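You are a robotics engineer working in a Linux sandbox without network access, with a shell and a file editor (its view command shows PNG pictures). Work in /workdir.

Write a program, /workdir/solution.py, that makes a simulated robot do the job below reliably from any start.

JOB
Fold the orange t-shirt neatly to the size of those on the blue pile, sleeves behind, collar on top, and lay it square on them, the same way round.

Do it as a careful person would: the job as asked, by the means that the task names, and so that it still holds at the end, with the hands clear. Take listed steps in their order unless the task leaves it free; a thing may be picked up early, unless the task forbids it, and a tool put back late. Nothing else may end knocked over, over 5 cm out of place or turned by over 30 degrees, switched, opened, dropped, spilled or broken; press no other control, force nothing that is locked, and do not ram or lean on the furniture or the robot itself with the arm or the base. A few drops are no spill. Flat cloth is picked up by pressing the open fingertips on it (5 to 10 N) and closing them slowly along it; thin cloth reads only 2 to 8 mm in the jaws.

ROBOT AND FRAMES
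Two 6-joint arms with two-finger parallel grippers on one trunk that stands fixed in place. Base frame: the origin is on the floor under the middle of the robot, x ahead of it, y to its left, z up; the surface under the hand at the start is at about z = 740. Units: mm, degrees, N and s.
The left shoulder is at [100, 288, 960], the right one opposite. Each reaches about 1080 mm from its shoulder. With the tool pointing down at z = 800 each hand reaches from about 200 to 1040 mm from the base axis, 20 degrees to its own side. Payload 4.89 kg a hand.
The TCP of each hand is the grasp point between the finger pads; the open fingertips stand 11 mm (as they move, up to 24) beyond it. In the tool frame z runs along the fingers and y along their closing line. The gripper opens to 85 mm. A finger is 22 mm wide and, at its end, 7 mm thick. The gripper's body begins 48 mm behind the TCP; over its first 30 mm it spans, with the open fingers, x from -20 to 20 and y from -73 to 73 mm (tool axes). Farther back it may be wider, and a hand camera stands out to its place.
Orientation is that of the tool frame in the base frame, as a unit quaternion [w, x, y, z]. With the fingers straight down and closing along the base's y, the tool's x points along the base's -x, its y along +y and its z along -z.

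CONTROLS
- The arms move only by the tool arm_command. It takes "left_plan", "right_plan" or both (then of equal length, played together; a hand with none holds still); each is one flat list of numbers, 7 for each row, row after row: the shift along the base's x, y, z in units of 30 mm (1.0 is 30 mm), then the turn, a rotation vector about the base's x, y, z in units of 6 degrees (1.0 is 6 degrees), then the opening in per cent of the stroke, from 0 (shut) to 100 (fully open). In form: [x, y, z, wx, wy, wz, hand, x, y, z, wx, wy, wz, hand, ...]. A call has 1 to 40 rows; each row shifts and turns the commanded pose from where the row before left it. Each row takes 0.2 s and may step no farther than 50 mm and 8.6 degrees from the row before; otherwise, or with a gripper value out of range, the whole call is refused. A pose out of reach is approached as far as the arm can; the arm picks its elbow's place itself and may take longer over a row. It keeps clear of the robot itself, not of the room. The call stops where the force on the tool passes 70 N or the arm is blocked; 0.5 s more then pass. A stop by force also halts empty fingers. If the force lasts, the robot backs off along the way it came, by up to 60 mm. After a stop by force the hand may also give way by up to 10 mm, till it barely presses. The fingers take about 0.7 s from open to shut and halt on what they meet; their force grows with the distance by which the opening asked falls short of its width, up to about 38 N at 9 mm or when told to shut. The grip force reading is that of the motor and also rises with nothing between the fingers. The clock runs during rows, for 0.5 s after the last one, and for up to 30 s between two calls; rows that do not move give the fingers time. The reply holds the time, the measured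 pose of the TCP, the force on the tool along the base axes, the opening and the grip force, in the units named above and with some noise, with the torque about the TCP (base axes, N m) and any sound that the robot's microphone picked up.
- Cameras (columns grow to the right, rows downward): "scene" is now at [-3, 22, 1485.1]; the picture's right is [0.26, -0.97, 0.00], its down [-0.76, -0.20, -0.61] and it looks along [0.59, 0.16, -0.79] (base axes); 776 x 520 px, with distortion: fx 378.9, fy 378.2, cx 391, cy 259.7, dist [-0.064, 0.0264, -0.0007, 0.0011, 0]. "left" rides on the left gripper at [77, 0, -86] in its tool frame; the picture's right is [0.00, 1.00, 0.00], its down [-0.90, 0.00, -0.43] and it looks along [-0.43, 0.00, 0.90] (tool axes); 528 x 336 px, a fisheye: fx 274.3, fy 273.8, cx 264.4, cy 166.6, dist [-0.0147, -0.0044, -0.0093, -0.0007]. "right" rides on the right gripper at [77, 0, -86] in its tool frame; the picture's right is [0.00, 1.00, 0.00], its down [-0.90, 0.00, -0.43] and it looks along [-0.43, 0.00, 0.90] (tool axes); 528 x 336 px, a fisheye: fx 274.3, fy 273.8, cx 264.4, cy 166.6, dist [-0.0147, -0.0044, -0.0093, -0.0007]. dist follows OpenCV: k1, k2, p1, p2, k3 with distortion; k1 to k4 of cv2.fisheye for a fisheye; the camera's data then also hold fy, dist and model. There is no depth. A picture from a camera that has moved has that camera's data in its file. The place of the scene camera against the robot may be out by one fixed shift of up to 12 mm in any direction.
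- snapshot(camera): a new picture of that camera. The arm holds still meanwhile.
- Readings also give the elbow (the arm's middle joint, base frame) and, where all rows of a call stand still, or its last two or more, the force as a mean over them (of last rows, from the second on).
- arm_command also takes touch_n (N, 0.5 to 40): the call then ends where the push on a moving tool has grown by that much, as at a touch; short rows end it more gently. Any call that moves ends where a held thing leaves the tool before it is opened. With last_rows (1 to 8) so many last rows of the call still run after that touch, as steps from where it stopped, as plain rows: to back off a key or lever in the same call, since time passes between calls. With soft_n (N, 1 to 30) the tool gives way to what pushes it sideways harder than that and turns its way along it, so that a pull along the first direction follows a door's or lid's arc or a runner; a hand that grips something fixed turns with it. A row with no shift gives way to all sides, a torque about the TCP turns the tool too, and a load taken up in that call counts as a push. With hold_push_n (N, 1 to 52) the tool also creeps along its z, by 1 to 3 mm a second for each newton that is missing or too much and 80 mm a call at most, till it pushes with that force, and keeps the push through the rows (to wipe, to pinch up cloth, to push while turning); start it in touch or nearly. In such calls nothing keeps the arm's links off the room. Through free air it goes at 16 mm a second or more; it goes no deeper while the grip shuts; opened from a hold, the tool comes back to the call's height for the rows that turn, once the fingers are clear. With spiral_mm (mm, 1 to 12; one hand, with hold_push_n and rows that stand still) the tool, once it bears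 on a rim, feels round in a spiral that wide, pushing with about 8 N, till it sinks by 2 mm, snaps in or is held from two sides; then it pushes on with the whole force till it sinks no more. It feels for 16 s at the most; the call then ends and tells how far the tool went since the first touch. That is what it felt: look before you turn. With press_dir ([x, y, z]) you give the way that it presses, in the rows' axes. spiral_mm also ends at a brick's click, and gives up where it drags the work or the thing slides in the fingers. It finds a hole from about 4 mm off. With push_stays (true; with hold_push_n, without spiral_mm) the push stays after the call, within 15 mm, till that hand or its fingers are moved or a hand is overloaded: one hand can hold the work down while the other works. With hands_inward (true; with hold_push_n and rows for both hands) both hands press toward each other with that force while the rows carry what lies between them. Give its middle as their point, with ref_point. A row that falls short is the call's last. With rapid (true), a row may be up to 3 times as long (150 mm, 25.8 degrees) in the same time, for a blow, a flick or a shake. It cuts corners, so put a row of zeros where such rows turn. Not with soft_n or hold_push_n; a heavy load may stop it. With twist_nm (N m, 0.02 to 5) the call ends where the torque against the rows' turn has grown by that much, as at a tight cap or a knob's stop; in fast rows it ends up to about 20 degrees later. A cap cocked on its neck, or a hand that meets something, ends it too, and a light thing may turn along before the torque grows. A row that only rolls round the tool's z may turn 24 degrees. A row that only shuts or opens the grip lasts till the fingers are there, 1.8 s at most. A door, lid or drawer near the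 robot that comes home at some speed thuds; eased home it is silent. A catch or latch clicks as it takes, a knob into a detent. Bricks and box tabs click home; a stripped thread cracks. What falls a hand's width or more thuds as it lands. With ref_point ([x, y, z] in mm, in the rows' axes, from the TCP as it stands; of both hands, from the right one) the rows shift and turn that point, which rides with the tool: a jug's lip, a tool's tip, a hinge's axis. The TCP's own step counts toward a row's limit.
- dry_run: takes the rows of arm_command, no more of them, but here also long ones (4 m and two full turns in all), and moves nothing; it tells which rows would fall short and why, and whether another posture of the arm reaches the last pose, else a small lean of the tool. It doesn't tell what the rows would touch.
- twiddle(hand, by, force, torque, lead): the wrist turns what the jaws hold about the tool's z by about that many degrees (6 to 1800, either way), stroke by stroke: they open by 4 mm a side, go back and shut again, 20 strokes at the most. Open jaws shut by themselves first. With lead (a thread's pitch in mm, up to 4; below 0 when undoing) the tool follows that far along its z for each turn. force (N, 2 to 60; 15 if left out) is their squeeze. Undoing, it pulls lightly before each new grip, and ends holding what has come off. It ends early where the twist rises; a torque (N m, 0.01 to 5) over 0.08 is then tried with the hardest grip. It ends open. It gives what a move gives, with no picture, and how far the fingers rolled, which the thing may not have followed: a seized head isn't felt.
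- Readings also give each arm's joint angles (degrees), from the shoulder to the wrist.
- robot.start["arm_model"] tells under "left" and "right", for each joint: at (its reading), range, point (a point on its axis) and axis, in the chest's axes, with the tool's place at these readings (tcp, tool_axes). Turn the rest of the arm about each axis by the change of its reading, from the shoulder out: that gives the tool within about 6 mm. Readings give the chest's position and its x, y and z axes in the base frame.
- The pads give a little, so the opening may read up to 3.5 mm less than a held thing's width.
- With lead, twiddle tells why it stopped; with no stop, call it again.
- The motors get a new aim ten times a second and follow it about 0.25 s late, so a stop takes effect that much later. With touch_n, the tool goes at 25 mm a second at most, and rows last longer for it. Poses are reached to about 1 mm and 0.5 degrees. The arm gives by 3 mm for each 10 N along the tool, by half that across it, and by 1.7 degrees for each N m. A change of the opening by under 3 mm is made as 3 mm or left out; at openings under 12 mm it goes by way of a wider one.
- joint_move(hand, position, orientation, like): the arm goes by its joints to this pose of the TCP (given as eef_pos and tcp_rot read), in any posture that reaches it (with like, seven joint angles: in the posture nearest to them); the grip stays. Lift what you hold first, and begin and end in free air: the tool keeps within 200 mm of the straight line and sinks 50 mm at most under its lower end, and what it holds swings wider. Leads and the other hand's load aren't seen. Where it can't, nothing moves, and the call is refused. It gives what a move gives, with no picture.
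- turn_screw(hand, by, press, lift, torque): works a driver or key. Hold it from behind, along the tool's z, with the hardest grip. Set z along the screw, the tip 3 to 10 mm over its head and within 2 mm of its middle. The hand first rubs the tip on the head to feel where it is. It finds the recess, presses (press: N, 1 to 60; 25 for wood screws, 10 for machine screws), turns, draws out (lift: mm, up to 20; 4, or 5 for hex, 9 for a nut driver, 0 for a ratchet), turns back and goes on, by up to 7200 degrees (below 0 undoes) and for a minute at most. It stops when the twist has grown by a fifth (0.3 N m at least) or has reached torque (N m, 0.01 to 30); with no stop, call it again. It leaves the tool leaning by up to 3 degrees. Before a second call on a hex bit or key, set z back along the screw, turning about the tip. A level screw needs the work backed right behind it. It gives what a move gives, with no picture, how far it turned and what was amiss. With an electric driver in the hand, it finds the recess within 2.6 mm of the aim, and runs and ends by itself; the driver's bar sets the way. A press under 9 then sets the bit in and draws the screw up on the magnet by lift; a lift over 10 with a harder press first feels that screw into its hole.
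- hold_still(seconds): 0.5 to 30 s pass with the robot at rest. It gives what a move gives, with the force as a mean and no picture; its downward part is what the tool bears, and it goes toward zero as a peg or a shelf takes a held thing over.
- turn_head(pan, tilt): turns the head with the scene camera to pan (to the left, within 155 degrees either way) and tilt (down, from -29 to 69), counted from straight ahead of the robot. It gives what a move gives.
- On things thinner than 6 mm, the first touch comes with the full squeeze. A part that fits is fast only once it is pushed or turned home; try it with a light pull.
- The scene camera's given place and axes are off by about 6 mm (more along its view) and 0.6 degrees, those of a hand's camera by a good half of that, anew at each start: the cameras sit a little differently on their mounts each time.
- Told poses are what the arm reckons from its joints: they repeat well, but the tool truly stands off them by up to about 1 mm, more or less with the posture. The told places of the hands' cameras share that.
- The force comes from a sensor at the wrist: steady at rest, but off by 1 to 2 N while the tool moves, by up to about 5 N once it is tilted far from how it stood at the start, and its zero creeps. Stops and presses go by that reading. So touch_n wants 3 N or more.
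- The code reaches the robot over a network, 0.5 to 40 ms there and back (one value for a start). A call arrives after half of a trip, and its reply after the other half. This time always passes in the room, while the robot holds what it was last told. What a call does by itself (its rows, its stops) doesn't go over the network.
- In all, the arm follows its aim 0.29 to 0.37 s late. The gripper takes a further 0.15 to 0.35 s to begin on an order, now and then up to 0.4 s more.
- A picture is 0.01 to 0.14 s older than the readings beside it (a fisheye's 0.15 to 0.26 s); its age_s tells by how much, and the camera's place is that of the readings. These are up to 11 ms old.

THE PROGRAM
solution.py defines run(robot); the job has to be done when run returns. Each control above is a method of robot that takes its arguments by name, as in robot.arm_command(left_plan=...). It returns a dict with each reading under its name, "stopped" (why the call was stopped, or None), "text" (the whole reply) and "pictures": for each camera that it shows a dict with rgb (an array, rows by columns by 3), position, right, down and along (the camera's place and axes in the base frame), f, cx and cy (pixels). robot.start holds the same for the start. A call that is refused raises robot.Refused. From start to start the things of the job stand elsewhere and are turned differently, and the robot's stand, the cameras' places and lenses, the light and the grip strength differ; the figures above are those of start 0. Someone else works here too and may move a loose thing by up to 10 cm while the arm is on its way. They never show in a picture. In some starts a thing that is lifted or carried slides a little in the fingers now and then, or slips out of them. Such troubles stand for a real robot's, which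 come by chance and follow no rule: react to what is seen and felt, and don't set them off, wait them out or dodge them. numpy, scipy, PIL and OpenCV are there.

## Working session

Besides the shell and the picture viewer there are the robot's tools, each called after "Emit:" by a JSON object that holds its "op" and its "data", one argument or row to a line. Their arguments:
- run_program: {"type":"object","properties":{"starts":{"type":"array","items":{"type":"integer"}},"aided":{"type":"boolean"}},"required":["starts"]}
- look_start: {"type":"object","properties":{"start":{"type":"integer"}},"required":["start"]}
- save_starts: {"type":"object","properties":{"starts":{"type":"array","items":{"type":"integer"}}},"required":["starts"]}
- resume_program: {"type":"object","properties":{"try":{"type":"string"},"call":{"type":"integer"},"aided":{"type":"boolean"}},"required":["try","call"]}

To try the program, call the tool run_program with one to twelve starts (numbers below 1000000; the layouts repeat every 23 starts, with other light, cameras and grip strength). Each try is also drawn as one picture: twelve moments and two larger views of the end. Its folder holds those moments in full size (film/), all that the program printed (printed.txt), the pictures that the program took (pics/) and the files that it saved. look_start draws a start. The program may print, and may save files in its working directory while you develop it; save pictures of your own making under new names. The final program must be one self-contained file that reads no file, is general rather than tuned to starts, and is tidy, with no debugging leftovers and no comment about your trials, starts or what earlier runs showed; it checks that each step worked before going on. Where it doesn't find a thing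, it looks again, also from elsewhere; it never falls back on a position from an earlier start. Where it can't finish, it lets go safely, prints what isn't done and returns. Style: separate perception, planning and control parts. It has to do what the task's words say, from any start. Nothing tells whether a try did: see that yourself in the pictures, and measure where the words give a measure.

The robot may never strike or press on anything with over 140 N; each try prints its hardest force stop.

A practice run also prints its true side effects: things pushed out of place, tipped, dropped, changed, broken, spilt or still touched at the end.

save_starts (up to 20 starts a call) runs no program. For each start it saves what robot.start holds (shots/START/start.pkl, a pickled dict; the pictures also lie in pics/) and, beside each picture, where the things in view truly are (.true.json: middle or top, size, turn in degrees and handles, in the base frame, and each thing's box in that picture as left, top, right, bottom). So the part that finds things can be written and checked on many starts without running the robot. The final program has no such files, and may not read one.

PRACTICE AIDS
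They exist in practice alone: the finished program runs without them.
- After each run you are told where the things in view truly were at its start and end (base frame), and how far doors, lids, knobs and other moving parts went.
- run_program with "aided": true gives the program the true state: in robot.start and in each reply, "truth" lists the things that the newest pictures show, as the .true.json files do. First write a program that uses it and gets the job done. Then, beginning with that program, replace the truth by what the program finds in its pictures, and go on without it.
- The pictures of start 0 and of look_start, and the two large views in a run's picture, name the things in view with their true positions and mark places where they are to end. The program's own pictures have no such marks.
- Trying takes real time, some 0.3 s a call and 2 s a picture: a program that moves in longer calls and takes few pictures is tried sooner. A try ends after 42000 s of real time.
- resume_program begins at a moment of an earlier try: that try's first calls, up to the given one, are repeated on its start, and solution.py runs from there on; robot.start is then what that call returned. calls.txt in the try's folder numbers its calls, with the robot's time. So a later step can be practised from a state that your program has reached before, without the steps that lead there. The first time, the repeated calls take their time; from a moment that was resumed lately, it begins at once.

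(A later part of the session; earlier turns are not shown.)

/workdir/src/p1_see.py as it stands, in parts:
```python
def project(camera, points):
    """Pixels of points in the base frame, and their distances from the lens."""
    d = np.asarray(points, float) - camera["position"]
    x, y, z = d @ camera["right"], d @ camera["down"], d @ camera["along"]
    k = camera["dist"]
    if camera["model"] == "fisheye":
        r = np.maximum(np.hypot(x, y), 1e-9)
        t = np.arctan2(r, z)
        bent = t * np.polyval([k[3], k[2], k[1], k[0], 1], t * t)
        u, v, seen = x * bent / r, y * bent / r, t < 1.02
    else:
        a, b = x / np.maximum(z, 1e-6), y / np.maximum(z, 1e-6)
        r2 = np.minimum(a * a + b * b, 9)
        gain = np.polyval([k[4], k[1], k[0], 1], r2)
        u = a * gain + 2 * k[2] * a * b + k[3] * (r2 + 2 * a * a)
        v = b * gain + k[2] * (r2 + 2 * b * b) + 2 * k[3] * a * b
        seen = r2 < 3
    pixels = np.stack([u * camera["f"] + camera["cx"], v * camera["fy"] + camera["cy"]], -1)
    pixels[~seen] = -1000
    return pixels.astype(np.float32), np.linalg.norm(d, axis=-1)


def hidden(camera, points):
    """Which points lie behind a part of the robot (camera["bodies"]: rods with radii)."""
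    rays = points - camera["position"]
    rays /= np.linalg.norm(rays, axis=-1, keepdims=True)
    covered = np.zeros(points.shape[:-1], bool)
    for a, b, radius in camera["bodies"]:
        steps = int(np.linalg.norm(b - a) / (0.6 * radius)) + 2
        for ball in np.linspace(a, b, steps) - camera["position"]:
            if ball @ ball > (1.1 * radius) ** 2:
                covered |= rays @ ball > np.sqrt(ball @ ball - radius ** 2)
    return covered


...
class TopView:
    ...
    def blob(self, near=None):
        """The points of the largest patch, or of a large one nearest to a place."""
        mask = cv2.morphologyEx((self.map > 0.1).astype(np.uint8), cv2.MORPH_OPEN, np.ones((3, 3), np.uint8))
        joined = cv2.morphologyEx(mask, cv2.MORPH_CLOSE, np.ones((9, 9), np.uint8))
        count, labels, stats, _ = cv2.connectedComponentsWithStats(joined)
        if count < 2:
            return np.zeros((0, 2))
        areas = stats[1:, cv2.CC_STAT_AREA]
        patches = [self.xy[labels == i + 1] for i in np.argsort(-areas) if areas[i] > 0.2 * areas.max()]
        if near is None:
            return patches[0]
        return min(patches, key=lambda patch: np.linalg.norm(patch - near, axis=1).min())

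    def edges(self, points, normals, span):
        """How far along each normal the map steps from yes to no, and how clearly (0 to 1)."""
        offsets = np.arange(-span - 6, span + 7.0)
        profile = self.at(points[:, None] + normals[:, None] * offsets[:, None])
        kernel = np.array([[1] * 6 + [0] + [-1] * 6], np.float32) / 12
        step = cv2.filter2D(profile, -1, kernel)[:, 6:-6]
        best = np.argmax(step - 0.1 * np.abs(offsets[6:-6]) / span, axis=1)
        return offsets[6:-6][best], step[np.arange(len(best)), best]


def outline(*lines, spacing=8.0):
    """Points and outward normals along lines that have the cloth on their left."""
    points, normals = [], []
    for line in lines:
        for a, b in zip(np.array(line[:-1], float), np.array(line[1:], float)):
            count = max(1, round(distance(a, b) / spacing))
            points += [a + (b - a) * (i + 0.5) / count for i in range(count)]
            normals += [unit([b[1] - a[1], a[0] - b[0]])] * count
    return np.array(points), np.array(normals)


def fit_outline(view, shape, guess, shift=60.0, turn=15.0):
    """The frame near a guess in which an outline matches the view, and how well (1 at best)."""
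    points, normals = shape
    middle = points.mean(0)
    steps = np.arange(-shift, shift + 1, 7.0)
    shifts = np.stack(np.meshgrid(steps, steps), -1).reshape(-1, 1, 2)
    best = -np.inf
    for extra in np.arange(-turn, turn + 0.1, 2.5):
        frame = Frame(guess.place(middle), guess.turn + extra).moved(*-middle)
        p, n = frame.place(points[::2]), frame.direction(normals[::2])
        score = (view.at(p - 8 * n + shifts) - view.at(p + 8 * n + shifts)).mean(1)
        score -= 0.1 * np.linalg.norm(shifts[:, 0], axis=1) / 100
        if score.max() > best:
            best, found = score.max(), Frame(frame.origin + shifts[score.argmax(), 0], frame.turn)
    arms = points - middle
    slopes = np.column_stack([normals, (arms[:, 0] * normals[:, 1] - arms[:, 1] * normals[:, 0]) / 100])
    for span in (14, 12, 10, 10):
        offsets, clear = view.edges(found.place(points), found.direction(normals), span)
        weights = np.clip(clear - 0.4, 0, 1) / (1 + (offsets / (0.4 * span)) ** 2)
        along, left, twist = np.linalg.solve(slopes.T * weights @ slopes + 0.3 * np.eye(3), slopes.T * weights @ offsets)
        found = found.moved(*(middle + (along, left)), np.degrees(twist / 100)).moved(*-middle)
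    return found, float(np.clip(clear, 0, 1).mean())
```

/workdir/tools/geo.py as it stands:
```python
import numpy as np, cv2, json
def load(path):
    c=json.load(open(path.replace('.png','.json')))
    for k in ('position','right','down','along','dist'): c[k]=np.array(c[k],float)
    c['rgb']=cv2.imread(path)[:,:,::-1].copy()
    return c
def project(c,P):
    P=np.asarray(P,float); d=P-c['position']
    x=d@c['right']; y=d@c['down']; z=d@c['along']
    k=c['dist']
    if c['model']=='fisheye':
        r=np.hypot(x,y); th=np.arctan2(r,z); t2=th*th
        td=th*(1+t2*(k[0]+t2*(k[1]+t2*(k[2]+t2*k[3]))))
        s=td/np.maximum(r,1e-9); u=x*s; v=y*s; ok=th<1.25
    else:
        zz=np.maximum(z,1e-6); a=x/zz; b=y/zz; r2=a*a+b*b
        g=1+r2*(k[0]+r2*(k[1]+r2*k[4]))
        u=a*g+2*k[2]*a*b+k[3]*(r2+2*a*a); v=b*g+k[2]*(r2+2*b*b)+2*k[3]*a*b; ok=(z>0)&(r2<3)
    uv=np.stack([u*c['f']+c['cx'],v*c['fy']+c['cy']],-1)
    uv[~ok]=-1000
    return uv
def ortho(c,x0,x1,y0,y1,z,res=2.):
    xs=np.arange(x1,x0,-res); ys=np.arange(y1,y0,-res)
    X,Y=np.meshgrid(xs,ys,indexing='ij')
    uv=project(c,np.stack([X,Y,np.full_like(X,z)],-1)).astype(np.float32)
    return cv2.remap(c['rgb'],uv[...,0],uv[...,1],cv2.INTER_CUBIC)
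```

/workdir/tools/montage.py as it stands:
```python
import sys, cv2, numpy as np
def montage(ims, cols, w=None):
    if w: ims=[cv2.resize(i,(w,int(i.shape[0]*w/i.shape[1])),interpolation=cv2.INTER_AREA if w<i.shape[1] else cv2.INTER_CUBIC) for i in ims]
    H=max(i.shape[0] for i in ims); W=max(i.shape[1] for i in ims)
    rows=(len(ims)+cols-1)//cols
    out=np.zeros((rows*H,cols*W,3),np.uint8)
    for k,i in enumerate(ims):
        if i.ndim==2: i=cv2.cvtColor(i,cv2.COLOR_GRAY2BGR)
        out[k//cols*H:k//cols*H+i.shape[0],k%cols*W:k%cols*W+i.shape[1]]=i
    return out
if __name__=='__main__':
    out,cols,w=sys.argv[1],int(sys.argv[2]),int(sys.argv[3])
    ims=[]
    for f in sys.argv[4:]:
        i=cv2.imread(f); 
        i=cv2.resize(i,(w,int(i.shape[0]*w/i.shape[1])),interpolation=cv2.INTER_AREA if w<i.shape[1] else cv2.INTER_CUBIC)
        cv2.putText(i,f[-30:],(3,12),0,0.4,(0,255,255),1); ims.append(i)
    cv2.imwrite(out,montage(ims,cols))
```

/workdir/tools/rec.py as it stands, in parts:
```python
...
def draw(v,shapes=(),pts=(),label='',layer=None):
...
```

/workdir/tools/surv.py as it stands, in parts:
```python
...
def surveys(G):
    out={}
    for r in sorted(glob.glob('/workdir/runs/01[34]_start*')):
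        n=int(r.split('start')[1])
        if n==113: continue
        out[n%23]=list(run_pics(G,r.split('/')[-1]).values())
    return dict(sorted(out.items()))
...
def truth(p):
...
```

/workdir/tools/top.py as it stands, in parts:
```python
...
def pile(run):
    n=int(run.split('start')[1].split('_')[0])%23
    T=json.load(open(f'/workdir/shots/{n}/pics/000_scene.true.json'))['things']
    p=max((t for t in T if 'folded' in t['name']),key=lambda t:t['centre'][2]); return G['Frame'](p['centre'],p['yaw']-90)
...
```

View /workdir/view/a.png

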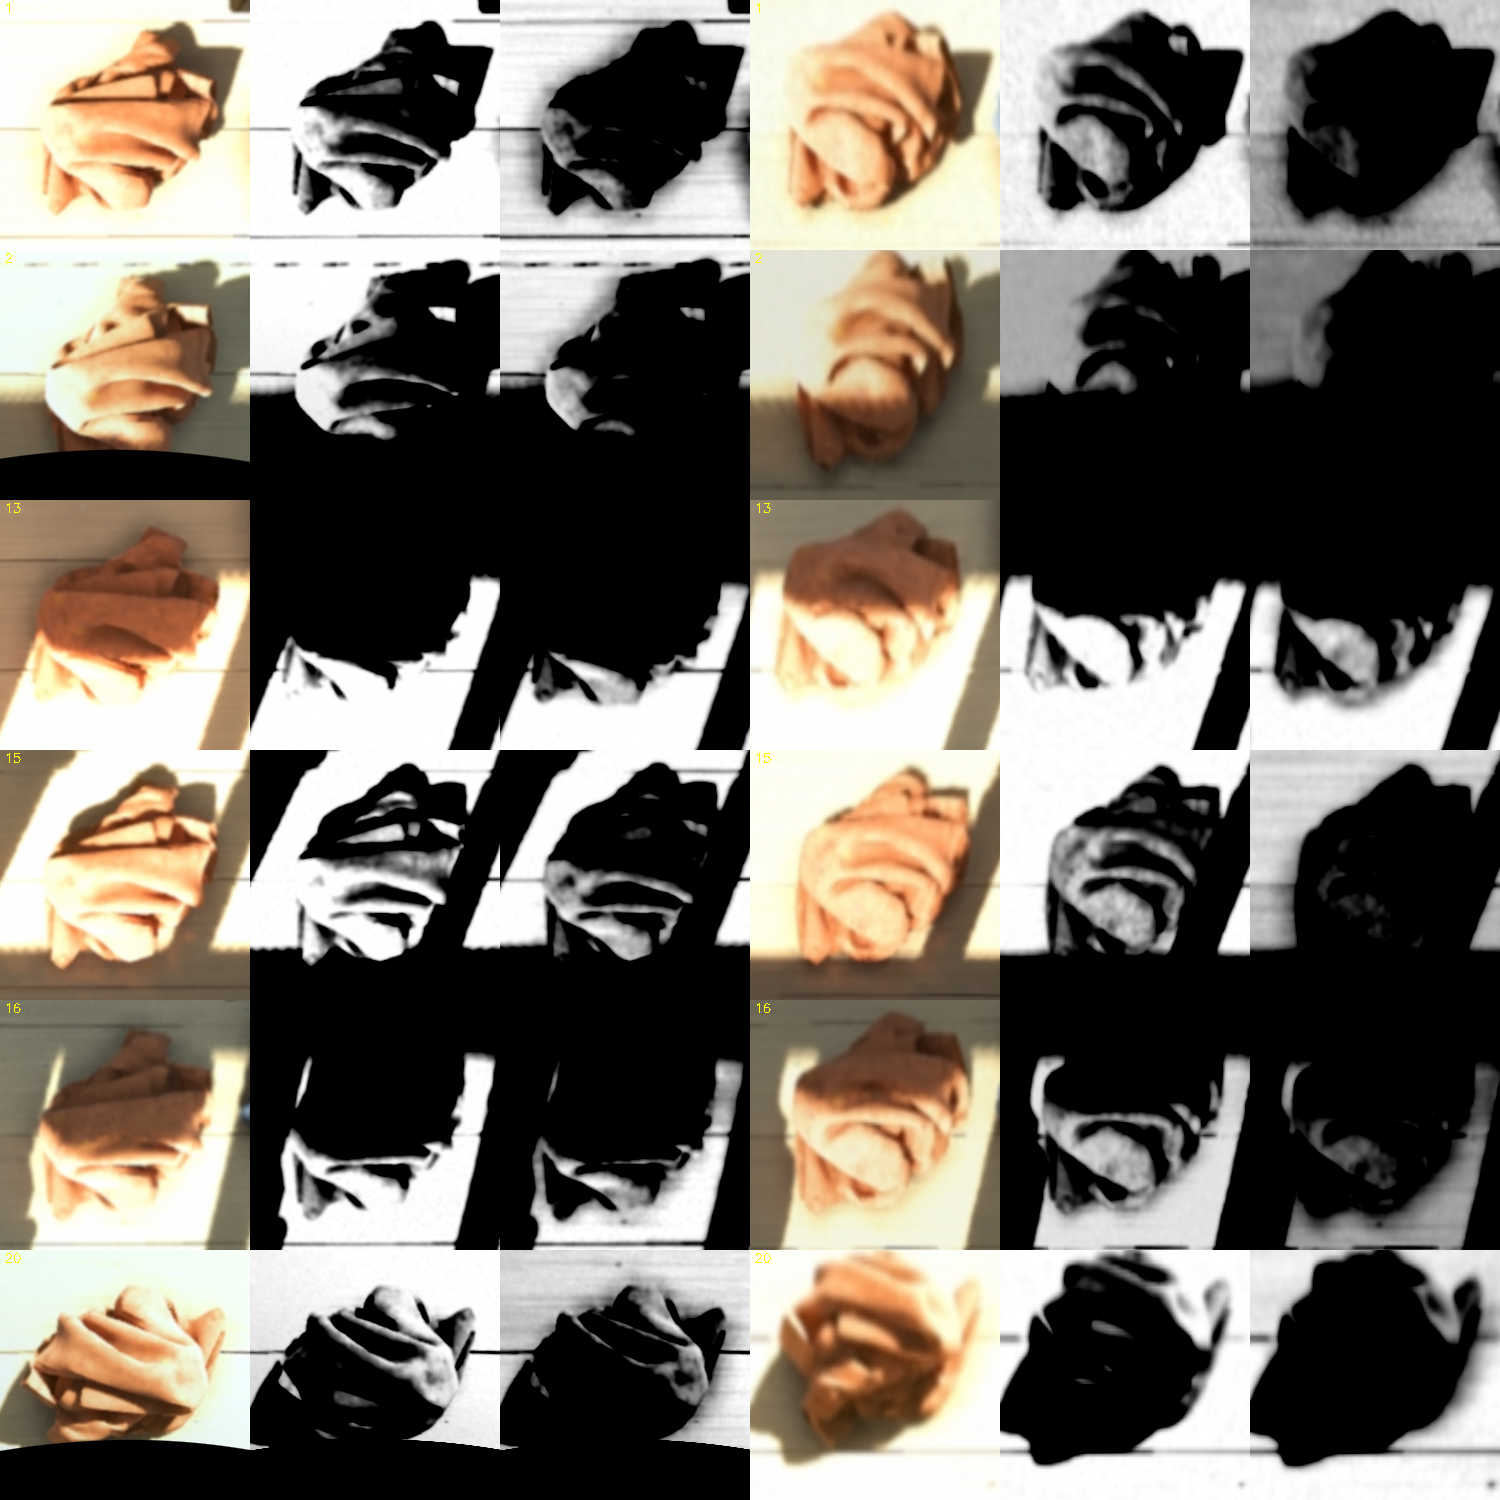

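```bash
mkdir -p /workdir/old && cp -r /workdir/src /workdir/old/src_0829 && cd /workdir && mkdir -p f && cat > f/a_head.py <<'E'
"""Folds the crumpled orange t-shirt and lays it on the blue pile.

The shirt is spread by passing it from corner to corner until both hands hold its hem. It is laid face
down and folded in half, its sides are folded in, and it is turned over onto the pile.
Lengths are in mm and angles in degrees; heights count from the table's top.
"""
import cv2
import numpy as np
from scipy.spatial.transform import Rotation

HANDS = ("left", "right")
SIDE = {"left": 1, "right": -1}
OTHER = {"left": "right", "right": "left"}
TABLE_Z = 740.0
TIP = 23.0  # from the TCP to the ends of the nearly shut fingers

# The t-shirt laid flat, in a frame between its neck points that points toward the hem.
LENGTH = 470.0
NECK, SLEEVE_TIP, SLEEVE_END, ARMPIT, HEM = np.array([(0, 58), (114, 260), (197, 216), (195, 171), (LENGTH, 170)], float)
# The folded ones, in a frame at their middle that points away from the collar.
PILE_LENGTH, PILE_WIDTH, PILE_HEIGHT = 228.0, 200.0, 41.0


class Setback(Exception):
    """A step did not turn out as it should."""


# ---------------------------------------------------------------- Geometry

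def unit(v):
    v = np.asarray(v, float)
    return v / max(np.linalg.norm(v), 1e-9)


def heading(degrees):
    return np.array([np.cos(np.radians(degrees)), np.sin(np.radians(degrees))])


def angle(v):
    return float(np.degrees(np.arctan2(v[1], v[0])))


def wrap(degrees, period=360):
    return (degrees + period / 2) % period - period / 2


def leftward(v):
    return np.array([-v[1], v[0]])


def mirror(points, side=-1):
    return np.asarray(points, float) * (1, side)


def distance(a, b):
    return float(np.linalg.norm(np.asarray(a)[:2] - np.asarray(b)[:2]))


def above(xy, height):
    return np.array([xy[0], xy[1], TABLE_Z + height], float)


def around(xy, radius):
    return xy[0] - radius, xy[0] + radius, xy[1] - radius, xy[1] + radius


def inside(bounds, xy, margin=0.0):
    x, y = xy[..., 0], xy[..., 1]
    return (x > bounds[0] + margin) & (x < bounds[1] - margin) & (y > bounds[2] + margin) & (y < bounds[3] - margin)


class Frame:
    """A place and a direction in the table's plane; local points are (along, to the left)."""

    def __init__(self, origin, turn):
        self.origin, self.turn = np.array(origin[:2], float), float(turn)
        self.axes = np.array([heading(turn), heading(turn + 90)])

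    def place(self, local):
        return self.origin + np.asarray(local, float) @ self.axes

    def direction(self, local):
        return np.asarray(local, float) @ self.axes

    def local(self, point):
        return (np.asarray(point, float)[..., :2] - self.origin) @ self.axes.T

    def moved(self, along=0.0, left=0.0, turn=0.0):
        return Frame(self.place((along, left)), self.turn + turn)

    def side(self, hand):
        """+1 if that hand works on this frame's left, else -1."""
        return SIDE[hand] if self.axes[0][0] > 0 else -SIDE[hand]


E
cat > f/b_see.py <<'E'
# ---------------------------------------------------------------- Perception

def project(camera, points):
    """Pixels of points in the base frame, and their distances from the lens."""
    d = np.asarray(points, float) - camera["position"]
    x, y, z = d @ camera["right"], d @ camera["down"], d @ camera["along"]
    k = camera["dist"]
    if camera["model"] == "fisheye":
        r = np.maximum(np.hypot(x, y), 1e-9)
        t = np.arctan2(r, z)
        bent = t * np.polyval([k[3], k[2], k[1], k[0], 1], t * t)
        u, v, seen = x * bent / r, y * bent / r, t < 1.02
    else:
        a, b = x / np.maximum(z, 1e-6), y / np.maximum(z, 1e-6)
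        r2 = np.minimum(a * a + b * b, 9)
        gain = np.polyval([k[4], k[1], k[0], 1], r2)
        u = a * gain + 2 * k[2] * a * b + k[3] * (r2 + 2 * a * a)
        v = b * gain + k[2] * (r2 + 2 * b * b) + 2 * k[3] * a * b
        seen = r2 < 3
    pixels = np.stack([u * camera["f"] + camera["cx"], v * camera["fy"] + camera["cy"]], -1)
    pixels[~seen] = -1000
    return pixels.astype(np.float32), np.linalg.norm(d, axis=-1)


def hidden(camera, points):
    """Which points lie behind a part of the robot (camera["bodies"]: rods with radii)."""
    rays = points - camera["position"]
    rays /= np.linalg.norm(rays, axis=-1, keepdims=True)
    covered = np.zeros(points.shape[:-1], bool)
    for a, b, radius in camera["bodies"]:
        steps = int(np.linalg.norm(b - a) / (0.6 * radius)) + 2
        for ball in np.linspace(a, b, steps) - camera["position"]:
            if ball @ ball > (1.1 * radius) ** 2:
                covered |= rays @ ball > np.sqrt(ball @ ball - radius ** 2)
    return covered


def balanced(rgb):
    """The picture scaled so that its glare is white, and the redness (r - g) / r of shaded table in it."""
    smooth = cv2.GaussianBlur(rgb.astype(np.float32), (0, 0), 0.7)
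    pixels = smooth.reshape(-1, 3)[::5]
    glare = pixels[pixels.sum(1) >= np.percentile(pixels.sum(1), 98)].mean(0)
    gain = 255 / (glare if glare.min() > 205 else np.float32(max(glare.max(), 235)))
    r, g, b = (pixels * gain).T
    shaded = (r > 50) & (r < 215) & (g < 1.03 * r) & (g > 0.79 * r) & (b < 0.95 * g)
    return smooth * gain, float(np.percentile(1 - g[shaded] / r[shaded], 35)) if shaded.sum() > 300 else 0.08


def disc(radius):
    return cv2.getStructuringElement(cv2.MORPH_ELLIPSE, (2 * int(radius) + 1,) * 2)


def orange(r, g, b, redness, cell):
    """Per cell: +1 for orange cloth, -1 for anything else, and how far that can be trusted."""
    needed = np.interp(r, [0, 215, 245], [3, 215 * (redness + 0.125), 22])
    vote = np.clip((r - g - needed) / (0.35 * needed + 2), -1, 1)
    trust = np.interp(g, [225, 245], [1, 0.02]) * np.interp(r, [12, 30], [0.05, 1])
    # In full sun only blue tells cloth from table, and not at the rim of a shadow.
    rim = cv2.dilate(((r < 235) & (vote < -0.3)).astype(np.uint8), disc(10 / cell))
    faded = np.clip((218 - b) / 12, -1, 1)
    sunlit = (r > 245) & (rim == 0) & (faded > np.maximum(vote, 0))
    return np.where(sunlit, faded, vote), np.where(sunlit, np.maximum(trust, 0.2), trust)


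def blue(r, g, b, redness, cell):
    return np.clip((b - r * (1 - redness) - 0.07 * b) / (0.04 * b + 2), -1, 1), np.interp(r, [235, 250], [1, 0.05])


def bare(r, g, b, redness, cell):
    """+1 for the table's own top, -1 for the browner ground and for anything blue."""
    pale = np.clip((r * (redness + 0.07) - (r - g)) / (0.03 * r + 1), -1, 1)
    return np.minimum(pale, -blue(r, g, b, redness, cell)[0] + 2 * (r > 235)), np.interp(r, [15, 40], [0.05, 1])


class TopView:
    """What pictures show of a level plane, as a map from +1 (yes) over 0 (not seen) to -1 (no)."""

    def __init__(self, pictures, bounds, table=None, judge=orange, height=2.0, cell=2.0):
        self.corner, self.cell = np.array([bounds[0], bounds[2]], float), cell
        x, y = np.meshgrid(np.arange(bounds[0], bounds[1], cell), np.arange(bounds[2], bounds[3], cell), indexing="ij")
        self.xy = np.stack([x, y], -1)
        points = np.stack([x, y, np.full_like(x, TABLE_Z + height)], -1)
        self.layers = [self._layer(camera, points, judge) for camera in pictures]
        total = sum(weight for _, _, weight in self.layers)
        self.map = (sum(vote * weight for _, vote, weight in self.layers) / (total + 0.02)).astype(np.float32)
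        if table is not None:
            self.map[~inside(table, self.xy, 8)] = -0.3

    def _layer(self, camera, points, judge):
        pixels, reach = project(camera, points)
        picture, redness = balanced(camera["rgb"])
        colours = cv2.remap(picture, pixels, None, cv2.INTER_LINEAR)
        framed = inside((0, picture.shape[1] - 1, 0, picture.shape[0] - 1), pixels, 2)
        covered = cv2.resize(hidden(camera, points[::3, ::3]).astype(np.float32), framed.shape[::-1]) > 0.01
        vote, trust = judge(*np.moveaxis(colours, -1, 0), redness, self.cell)
        return colours, vote, trust * (framed & ~covered) * (550 / reach) ** 6

    def at(self, points, image=None):
        cells = ((np.asarray(points) - self.corner) / self.cell).astype(np.float32)
        flat = cells.reshape(-1, 2)[:, ::-1]
        flat = np.resize(flat, (len(flat) // 1000 + 1, 1000, 2))
        values = cv2.remap(self.map if image is None else image, flat, None, cv2.INTER_LINEAR)
        return values.ravel()[:cells.size // 2].reshape(cells.shape[:-1])

    def blob(self, near=None):
        """The points of the largest patch, or of a large one nearest to a place."""
        mask = cv2.morphologyEx((self.map > 0.1).astype(np.uint8), cv2.MORPH_OPEN, disc(4.5 / self.cell))
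        joined = cv2.morphologyEx(mask, cv2.MORPH_CLOSE, disc(11 / self.cell))
        count, labels, stats, _ = cv2.connectedComponentsWithStats(joined)
        if count < 2:
            return np.zeros((0, 2))
        areas = stats[1:, cv2.CC_STAT_AREA]
        patches = [self.xy[labels == i + 1] for i in np.argsort(-areas) if areas[i] > 0.2 * areas.max()]
        if near is None:
            return patches[0]
        return min(patches, key=lambda patch: np.linalg.norm(patch - near, axis=1).min())

    def edges(self, points, normals, span):
        """How far along each normal the map steps from yes to no, and how clearly (0 to 1)."""
        offsets = np.arange(-span - 6, span + 7.0)
        profile = self.at(points[:, None] + normals[:, None] * offsets[:, None])
        kernel = np.array([[1] * 6 + [0] + [-1] * 6], np.float32) / 12
        step = cv2.filter2D(profile, -1, kernel)[:, 6:-6]
        best = np.argmax(step - 0.1 * np.abs(offsets[6:-6]) / span, axis=1)
        return offsets[6:-6][best], step[np.arange(len(best)), best]


def outline(*lines, spacing=8.0):
    """Points and outward normals along lines that have the cloth on their left."""
    points, normals = [], []
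    for line in lines:
        for a, b in zip(np.array(line[:-1], float), np.array(line[1:], float)):
            count = max(1, round(distance(a, b) / spacing))
            points += [a + (b - a) * (i + 0.5) / count for i in range(count)]
            normals += [-leftward(unit(b - a))] * count
    return np.array(points), np.array(normals)


def symmetric(*line):
    return outline(line, mirror(line[::-1]))


def box(length, width):
    return symmetric((length / 2, 0), (length / 2, width / 2), (-length / 2, width / 2), (-length / 2, 0))


def fit_outline(view, shape, guess, shift=60.0, turn=15.0):
    """The frame near a guess in which an outline matches the view, and how well (1 at best)."""
    points, normals = shape
    middle = points.mean(0)
    steps = np.arange(-shift, shift + 1, 7.0)
    shifts = np.stack(np.meshgrid(steps, steps), -1).reshape(-1, 1, 2)
    best = -np.inf
    for extra in np.arange(-turn, turn + 0.1, 2.5):
        frame = Frame(guess.place(middle), guess.turn + extra).moved(*-middle)
        p, n = frame.place(points[::2]), frame.direction(normals[::2])
        score = (view.at(p - 8 * n + shifts) - view.at(p + 8 * n + shifts)).mean(1)
        score -= 0.1 * np.linalg.norm(shifts[:, 0], axis=1) / 100
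        if score.max() > best:
            best, found = score.max(), Frame(frame.origin + shifts[score.argmax(), 0], frame.turn)
    levers = points - middle
    slopes = np.column_stack([normals, (levers[:, 0] * normals[:, 1] - levers[:, 1] * normals[:, 0]) / 100])
    for span in (14, 12, 10, 10):
        offsets, clear = view.edges(found.place(points), found.direction(normals), span)
        weighted = slopes.T * np.clip(clear - 0.4, 0, 1) / (1 + (offsets / (0.4 * span)) ** 2)
        along, left, twist = np.linalg.solve(weighted @ slopes + 0.3 * np.eye(3), weighted @ offsets)
        found = found.moved(*(middle + (along, left)), np.degrees(twist / 100)).moved(*-middle)
    return found, float(np.clip(clear, 0, 1).mean())


def best_run(values):
    """Start and end of the stretch with the largest sum."""
    sums = np.concatenate([[0], np.cumsum(values)])
    end = np.argmax(sums - np.minimum.accumulate(sums))
    return np.argmin(sums[:end + 1]), end


def find_table(pictures):
    """The table's top as (near, far, right, left), or None."""
    view = TopView(pictures, (150, 1550, -1000, 1000), judge=bare, height=0, cell=5)
    votes = np.clip(8 * view.map, -1, 1) - 0.05
    right, left = votes.shape[1] // 4, 3 * votes.shape[1] // 4
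    for _ in range(3):
        near, far = best_run(votes[:, right:left].sum(1))
        right, left = best_run(votes[near:far].sum(0))
    if min(far - near, left - right) * view.cell < 500:
        return None
    return tuple(view.corner[[0, 0, 1, 1]] + view.cell * (np.array([near, far, right, left]) - 0.5))


E
cat > tools/ev.py <<'E'
import sys,glob,numpy as np,cv2,pickle,os
sys.path.insert(0,'/workdir/tools')
from rec import bodies,run_pics,draw,start_pics
from surv import surveys,truth,mosaic
from montage import montage
from geo import load
np.set_printoptions(precision=2,suppress=True,linewidth=200)
def final():
    G={}; exec(''.join(open(f).read() for f in sorted(glob.glob('/workdir/f/[a-y]_*.py'))),G)
    if 'Posture' not in G: exec(open('/workdir/src/p2_kin.py').read(),G)
    return G
def save(ims,cols,name='a'): cv2.imwrite(f'/workdir/view/{name}.png',montage(ims,cols))
E
cat > /tmp/c4.py <<'E'
import sys; sys.path.insert(0,'/workdir/tools')
from ev import *
G=final(); ims=[]
for n,p in surveys(G).items():
    t=G['find_table'](p[:3]); print(n,np.array(t),t[1]-t[0],t[3]-t[2])
    v=G['TopView'](p[:3],(150,1550,-1000,1000),judge=G['bare'],height=0,cell=5); v.map=np.clip(8*v.map,-1,1)
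    ims.append(draw(v,pts=[(t[i],t[j]) for i in (0,1) for j in (2,3)],label=str(n)))
save(ims,4)
E
python3 /tmp/c4.py
```

```text
0 [ 292.5 1122.5 -557.5  842.5] 830.0 1400.0
1 [ 447.5 1247.5 -602.5  797.5] 800.0 1400.0
2 [ 497.5 1307.5 -757.5  647.5] 810.0 1405.0
3 [ 347.5 1152.5 -507.5  887.5] 805.0 1395.0
4 [ 597.5 1397.5 -752.5  642.5] 800.0 1395.0
5 [ 342.5 1157.5 -707.5  702.5] 815.0 1410.0
6 [ 447.5 1272.5 -797.5  607.5] 825.0 1405.0
7 [ 207.5 1012.5 -667.5  757.5] 805.0 1425.0
8 [ 207.5  997.5 -757.5  647.5] 790.0 1405.0
9 [ 497.5 1332.5 -762.5  642.5] 835.0 1405.0
10 [ 202.5  992.5 -852.5  567.5] 790.0 1420.0
11 [ 397.5 1207.5 -752.5  652.5] 810.0 1405.0
12 [ 247.5 1067.5 -502.5  897.5] 820.0 1400.0
13 [ 397.5 1212.5 -742.5  667.5] 815.0 1410.0
14 [ 297.5 1112.5 -747.5  657.5] 815.0 1405.0
15 [ 197.5  997.5 -857.5  552.5] 800.0 1410.0
16 [ 247.5 1057.5 -712.5  702.5] 810.0 1415.0
17 [ 352.5 1167.5 -707.5  702.5] 815.0 1410.0
18 [ 147.5  997.5 -652.5  752.5] 850.0 1405.0
19 [ 652.5 1452.5 -657.5  747.5] 800.0 1405.0
20 [ 257.5 1047.5 -602.5  807.5] 790.0 1410.0
22 [ 547.5 1372.5 -607.5  807.5] 825.0 1415.0
```

View /workdir/view/a.png

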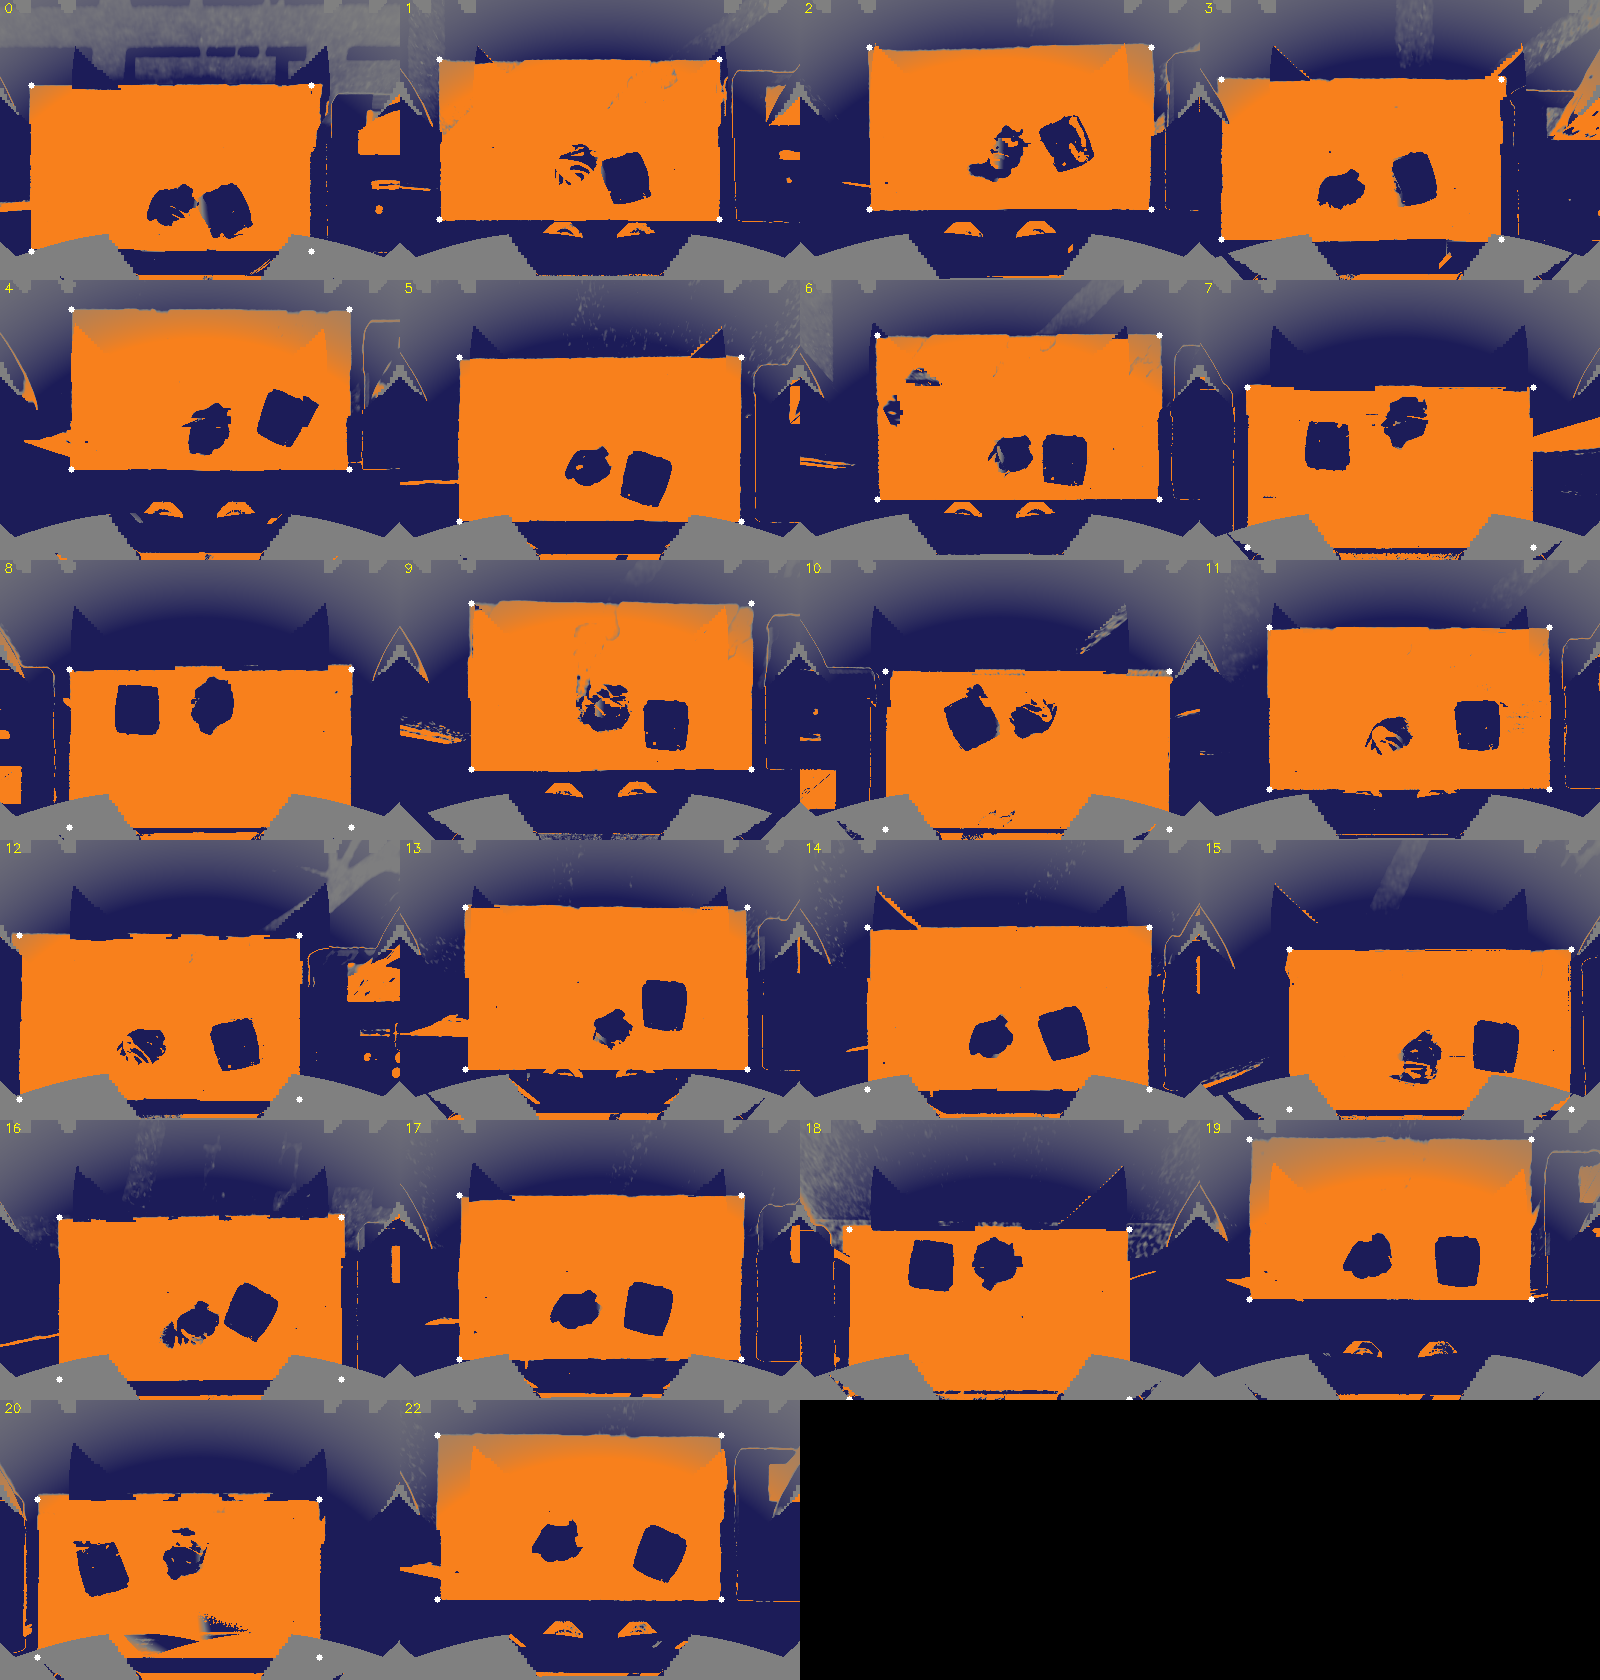

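```bash
cd /workdir && cat > f/c_find.py <<'E'
def seam_depth(view, frame, seam):
    """How much darker than its two sides a curved seam is, at the best place near where it is expected."""
    colours = view.layers[0][0]
    shade = cv2.GaussianBlur(np.log(colours.sum(-1) + 20), (0, 0), 1.5 / view.cell)
    points, normals = frame.place(seam[0]), frame.direction(seam[1])
    shifts = frame.direction(np.stack(np.meshgrid(np.arange(-14, 15, 2.0), np.arange(-12, 13, 2.0)), -1).reshape(-1, 1, 2))
    inner, on, outer = (view.at(points + shifts + offset * normals, shade) for offset in (-7, 0, 7))
    return float(np.percentile((inner + outer) / 2 - on, 35, axis=1).max())


def find_pile(pictures, table):
    """Roughly where the blue pile is, or None."""
    points = TopView(pictures, table, table, blue, PILE_HEIGHT, 4).blob()
    return points.mean(0) if len(points) * 16 > 0.3 * PILE_LENGTH * PILE_WIDTH else None


def measure_pile(picture, near, turn=None):
    """The pile's frame and how well its outline fits; its collar tells the direction unless that is known."""
    view = TopView([picture], around(near, 270), None, blue, PILE_HEIGHT - 3, 1.5)
    points = view.blob(near)
    if len(points) < 500:
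        return None, 0.0
    middle, _, square = cv2.minAreaRect(points.astype(np.float32))
    turns = square + np.arange(0, 360, 90) if turn is None else [turn + wrap(square - turn, 90)]
    fits = [fit_outline(view, box(PILE_LENGTH, PILE_WIDTH), Frame(middle, turn), 21, 7.5) for turn in turns]
    depths = [seam_depth(view, frame, PILE_COLLAR) for frame, _ in fits]
    if DEBUG: print(np.round(depths, 3), np.round([f[1] for f in fits], 2), end=' ')
    return fits[np.argmax(depths)]


PILE_COLLAR = symmetric((-105, 62), (-85, 56), (-72, 48), (-64, 40), (-50, 30), (-44, 15), (-43, 0))
DEBUG = 1
E
cat > /tmp/c5.py <<'E'
import sys; sys.path.insert(0,'/workdir/tools')
from ev import *
G=final(); ims=[]
for n,p in surveys(G).items():
    t=G['find_table'](p[:3]); sh,pl=truth(p); c=G['find_pile'](p[:3],t); k=4 if sh['centre'][1]>pl['centre'][1] else 3
    print(n,(c-pl['centre'][:2]).round(),end=' '); f,s=G['measure_pile'](p[k],c)
    print((f.origin-pl['centre'][:2]).round(),round(G['wrap'](f.turn-pl['yaw']+90),1),round(s,2))
    v=G['TopView']([p[k]],G['around'](c,190),None,G['blue'],38,2)
    sp=[f.place(G['box'](228,200)[0])]
    ims+=[draw(v,sp+[f.place(G['PILE_COLLAR'][0][::3])],layer=0,label=str(n)),draw(v,sp)]
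save(ims,8)
E
python3 /tmp/c5.py
```

```text
0 [-7. -9.] [0.01 0.01 0.07 0.02] [0.88 0.45 0.88 0.45] [-7. -4.] -2.1 0.88
1 [ 35. 248.] [-0.    0.01 -0.   -0.  ] [0.12 0.17 0.12 0.17] [ 46. 233.] -19.7 0.17
2 [-7. -2.] [0.   0.01 0.08 0.01] [0.72 0.43 0.72 0.43] [-0. -2.] -2.4 0.72
3 [-211.  644.] Traceback (most recent call last):
  File "/tmp/c5.py", line 7, in <module>
    print((f.origin-pl['centre'][:2]).round(),round(G['wrap'](f.turn-pl['yaw']+90),1),round(s,2))
           ^^^^^^^^
AttributeError: 'NoneType' object has no attribute 'origin'
```

View /workdir/view/a.png

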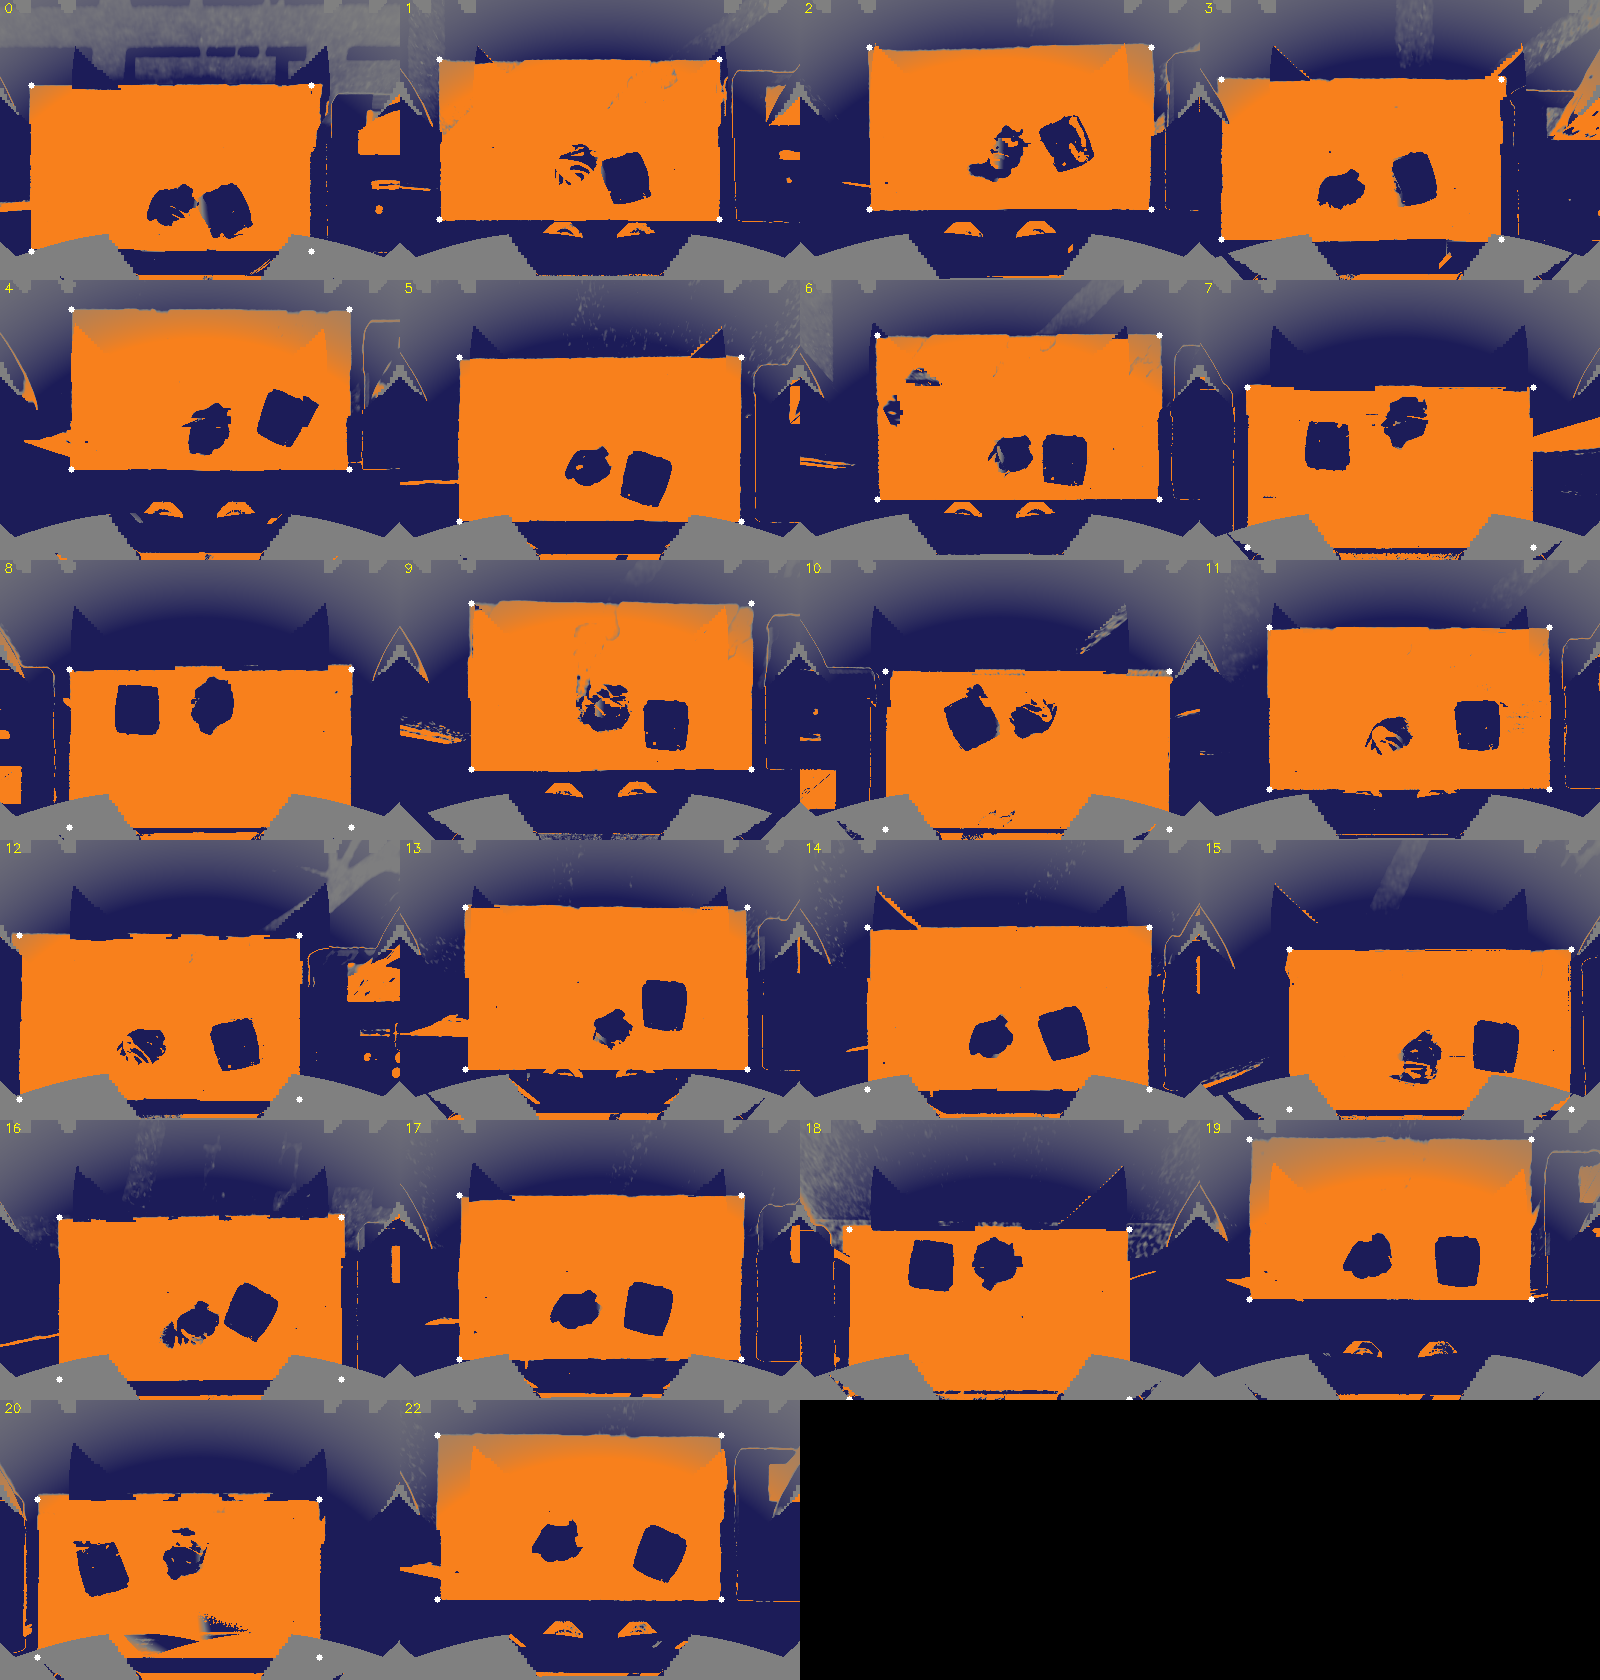

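```bash
cd /workdir && python3 - <<'E'
s=open('f/b_see.py').read()
s=s.replace("np.clip((b - r * (1 - redness) - 0.07 * b) / (0.04 * b + 2), -1, 1), np.interp(r, [235, 250], [1, 0.05])","np.clip((b - 1.05 * r - 2) / (0.03 * b + 2), -1, 1), np.interp(r, [235, 250], [1, 0.05])")
s=s.replace("-blue(r, g, b, redness, cell)[0] + 2 * (r > 235))","-blue(r, g, b, redness, cell)[0])")
open('f/b_see.py','w').write(s)
E
python3 /tmp/c5.py; python3 - <<'E'
import sys; sys.path.insert(0,'/workdir/tools')
from ev import *
G=final()
for n,p in surveys(G).items(): print(n,np.array(G['find_table'](p[:3])).astype(int),end=' ')
E
```

```text
0 [-7. -8.] [0.01 0.01 0.09 0.01] [0.87 0.46 0.87 0.46] [-7. -4.] -1.8 0.87
1 [-8. -4.] [0.01 0.01 0.08 0.14] [0.82 0.54 0.82 0.54] [  2. -16.] 94.1 0.54
2 [-8.  5.] [0.   0.   0.09 0.01] [0.81 0.49 0.81 0.49] [-1. -2.] -1.8 0.81
3 [-1. -9.] [0.01 0.01 0.08 0.  ] [0.9  0.48 0.9  0.48] [ 1. -5.] -2.4 0.9
4 [-15.   7.] [0.01 0.1  0.02 0.01] [0.48 0.71 0.48 0.71] [-7.  2.] -0.2 0.71
5 [-4. -6.] [0.02 0.1  0.01 0.01] [0.45 0.9  0.45 0.9 ] [-6. -3.] -2.5 0.9
6 [-4. -0.] [0.01 0.1  0.   0.01] [0.46 0.84 0.46 0.84] [-3. -0.] -1.1 0.84
7 [-8. -4.] [0.   0.01 0.01 0.1 ] [0.48 0.84 0.48 0.84] [-3.  6.] -2.1 0.84
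8 [-5. -1.] [0.01 0.01 0.01 0.11] [0.45 0.9  0.45 0.9 ] [ 3. -0.] -0.7 0.9
9 [-1. -6.] [0.01 0.1  0.01 0.01] [0.45 0.88 0.45 0.88] [ 2. -8.] -2.2 0.88
10 [-11.   0.] [0.08 0.01 0.01 0.01] [0.89 0.45 0.89 0.45] [-11.   7.] -1.7 0.89
11 [-1. -3.] [0.01 0.01 0.1  0.03] [0.83 0.47 0.83 0.47] [-1. -3.] -0.2 0.83
12 [ 6. -6.] [0.01 0.01 0.1  0.01] [0.81 0.49 0.81 0.49] [ 2. -1.] -2.8 0.81
13 [-6.  1.] [0.01 0.1  0.01 0.01] [0.53 0.84 0.53 0.84] [-2.  1.] -1.0 0.84
14 [-5. -0.] [0.01 0.01 0.1  0.01] [0.88 0.45 0.88 0.45] [-6.  0.] -1.6 0.88
15 [-0.  1.] [0.01 0.09 0.01 0.01] [0.46 0.86 0.46 0.86] [-1.  1.] -1.5 0.86
16 [-5. -7.] [0.01 0.11 0.01 0.01] [0.46 0.85 0.46 0.85] [-4. -8.] -0.8 0.85
17 [-3. -9.] [0.01 0.11 0.01 0.01] [0.45 0.9  0.45 0.9 ] [-5. -5.] -1.6 0.9
18 [-12.  -1.] [0.01 0.01 0.01 0.1 ] [0.43 0.86 0.43 0.86] [-3.  1.] -1.3 0.86
19 [-13. -10.] [0.01 0.01 0.1  0.02] [0.66 0.52 0.66 0.52] [-3. -8.] -2.0 0.66
20 [-9. -3.] [0.1  0.01 0.01 0.01] [0.85 0.47 0.85 0.47] [-2. -0.] -1.6 0.85
22 [-9. -7.] [0.01 0.09 0.01 0.01] [0.44 0.89 0.44 0.89] [-4. -5.] -1.8 0.89
0 [ 292 1122 -557  842] 1 [ 447 1247 -602  797] 2 [ 497 1307 -757  647] 3 [ 347 1152 -507  887] 4 [ 597 1397 -752  642] 5 [ 342 1157 -707  702] 6 [ 447 1272 -797  607] 7 [ 207 1012 -667  757] 8 [ 207  997 -757  647] 9 [ 497 1332 -762  642] 10 [ 202  992 -852  567] 11 [ 397 1207 -752  652] 12 [ 247 1067 -502  897] 13 [ 397 1212 -742  667] 14 [ 297 1112 -747  657] 15 [ 197  997 -857  552] 16 [ 247 1057 -712  702] 17 [ 352 1167 -707  702] 18 [ 147  997 -652  752] 19 [ 652 1452 -657  747] 20 [ 257 1047 -602  807] 22 [ 547 1372 -607  807] 
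```

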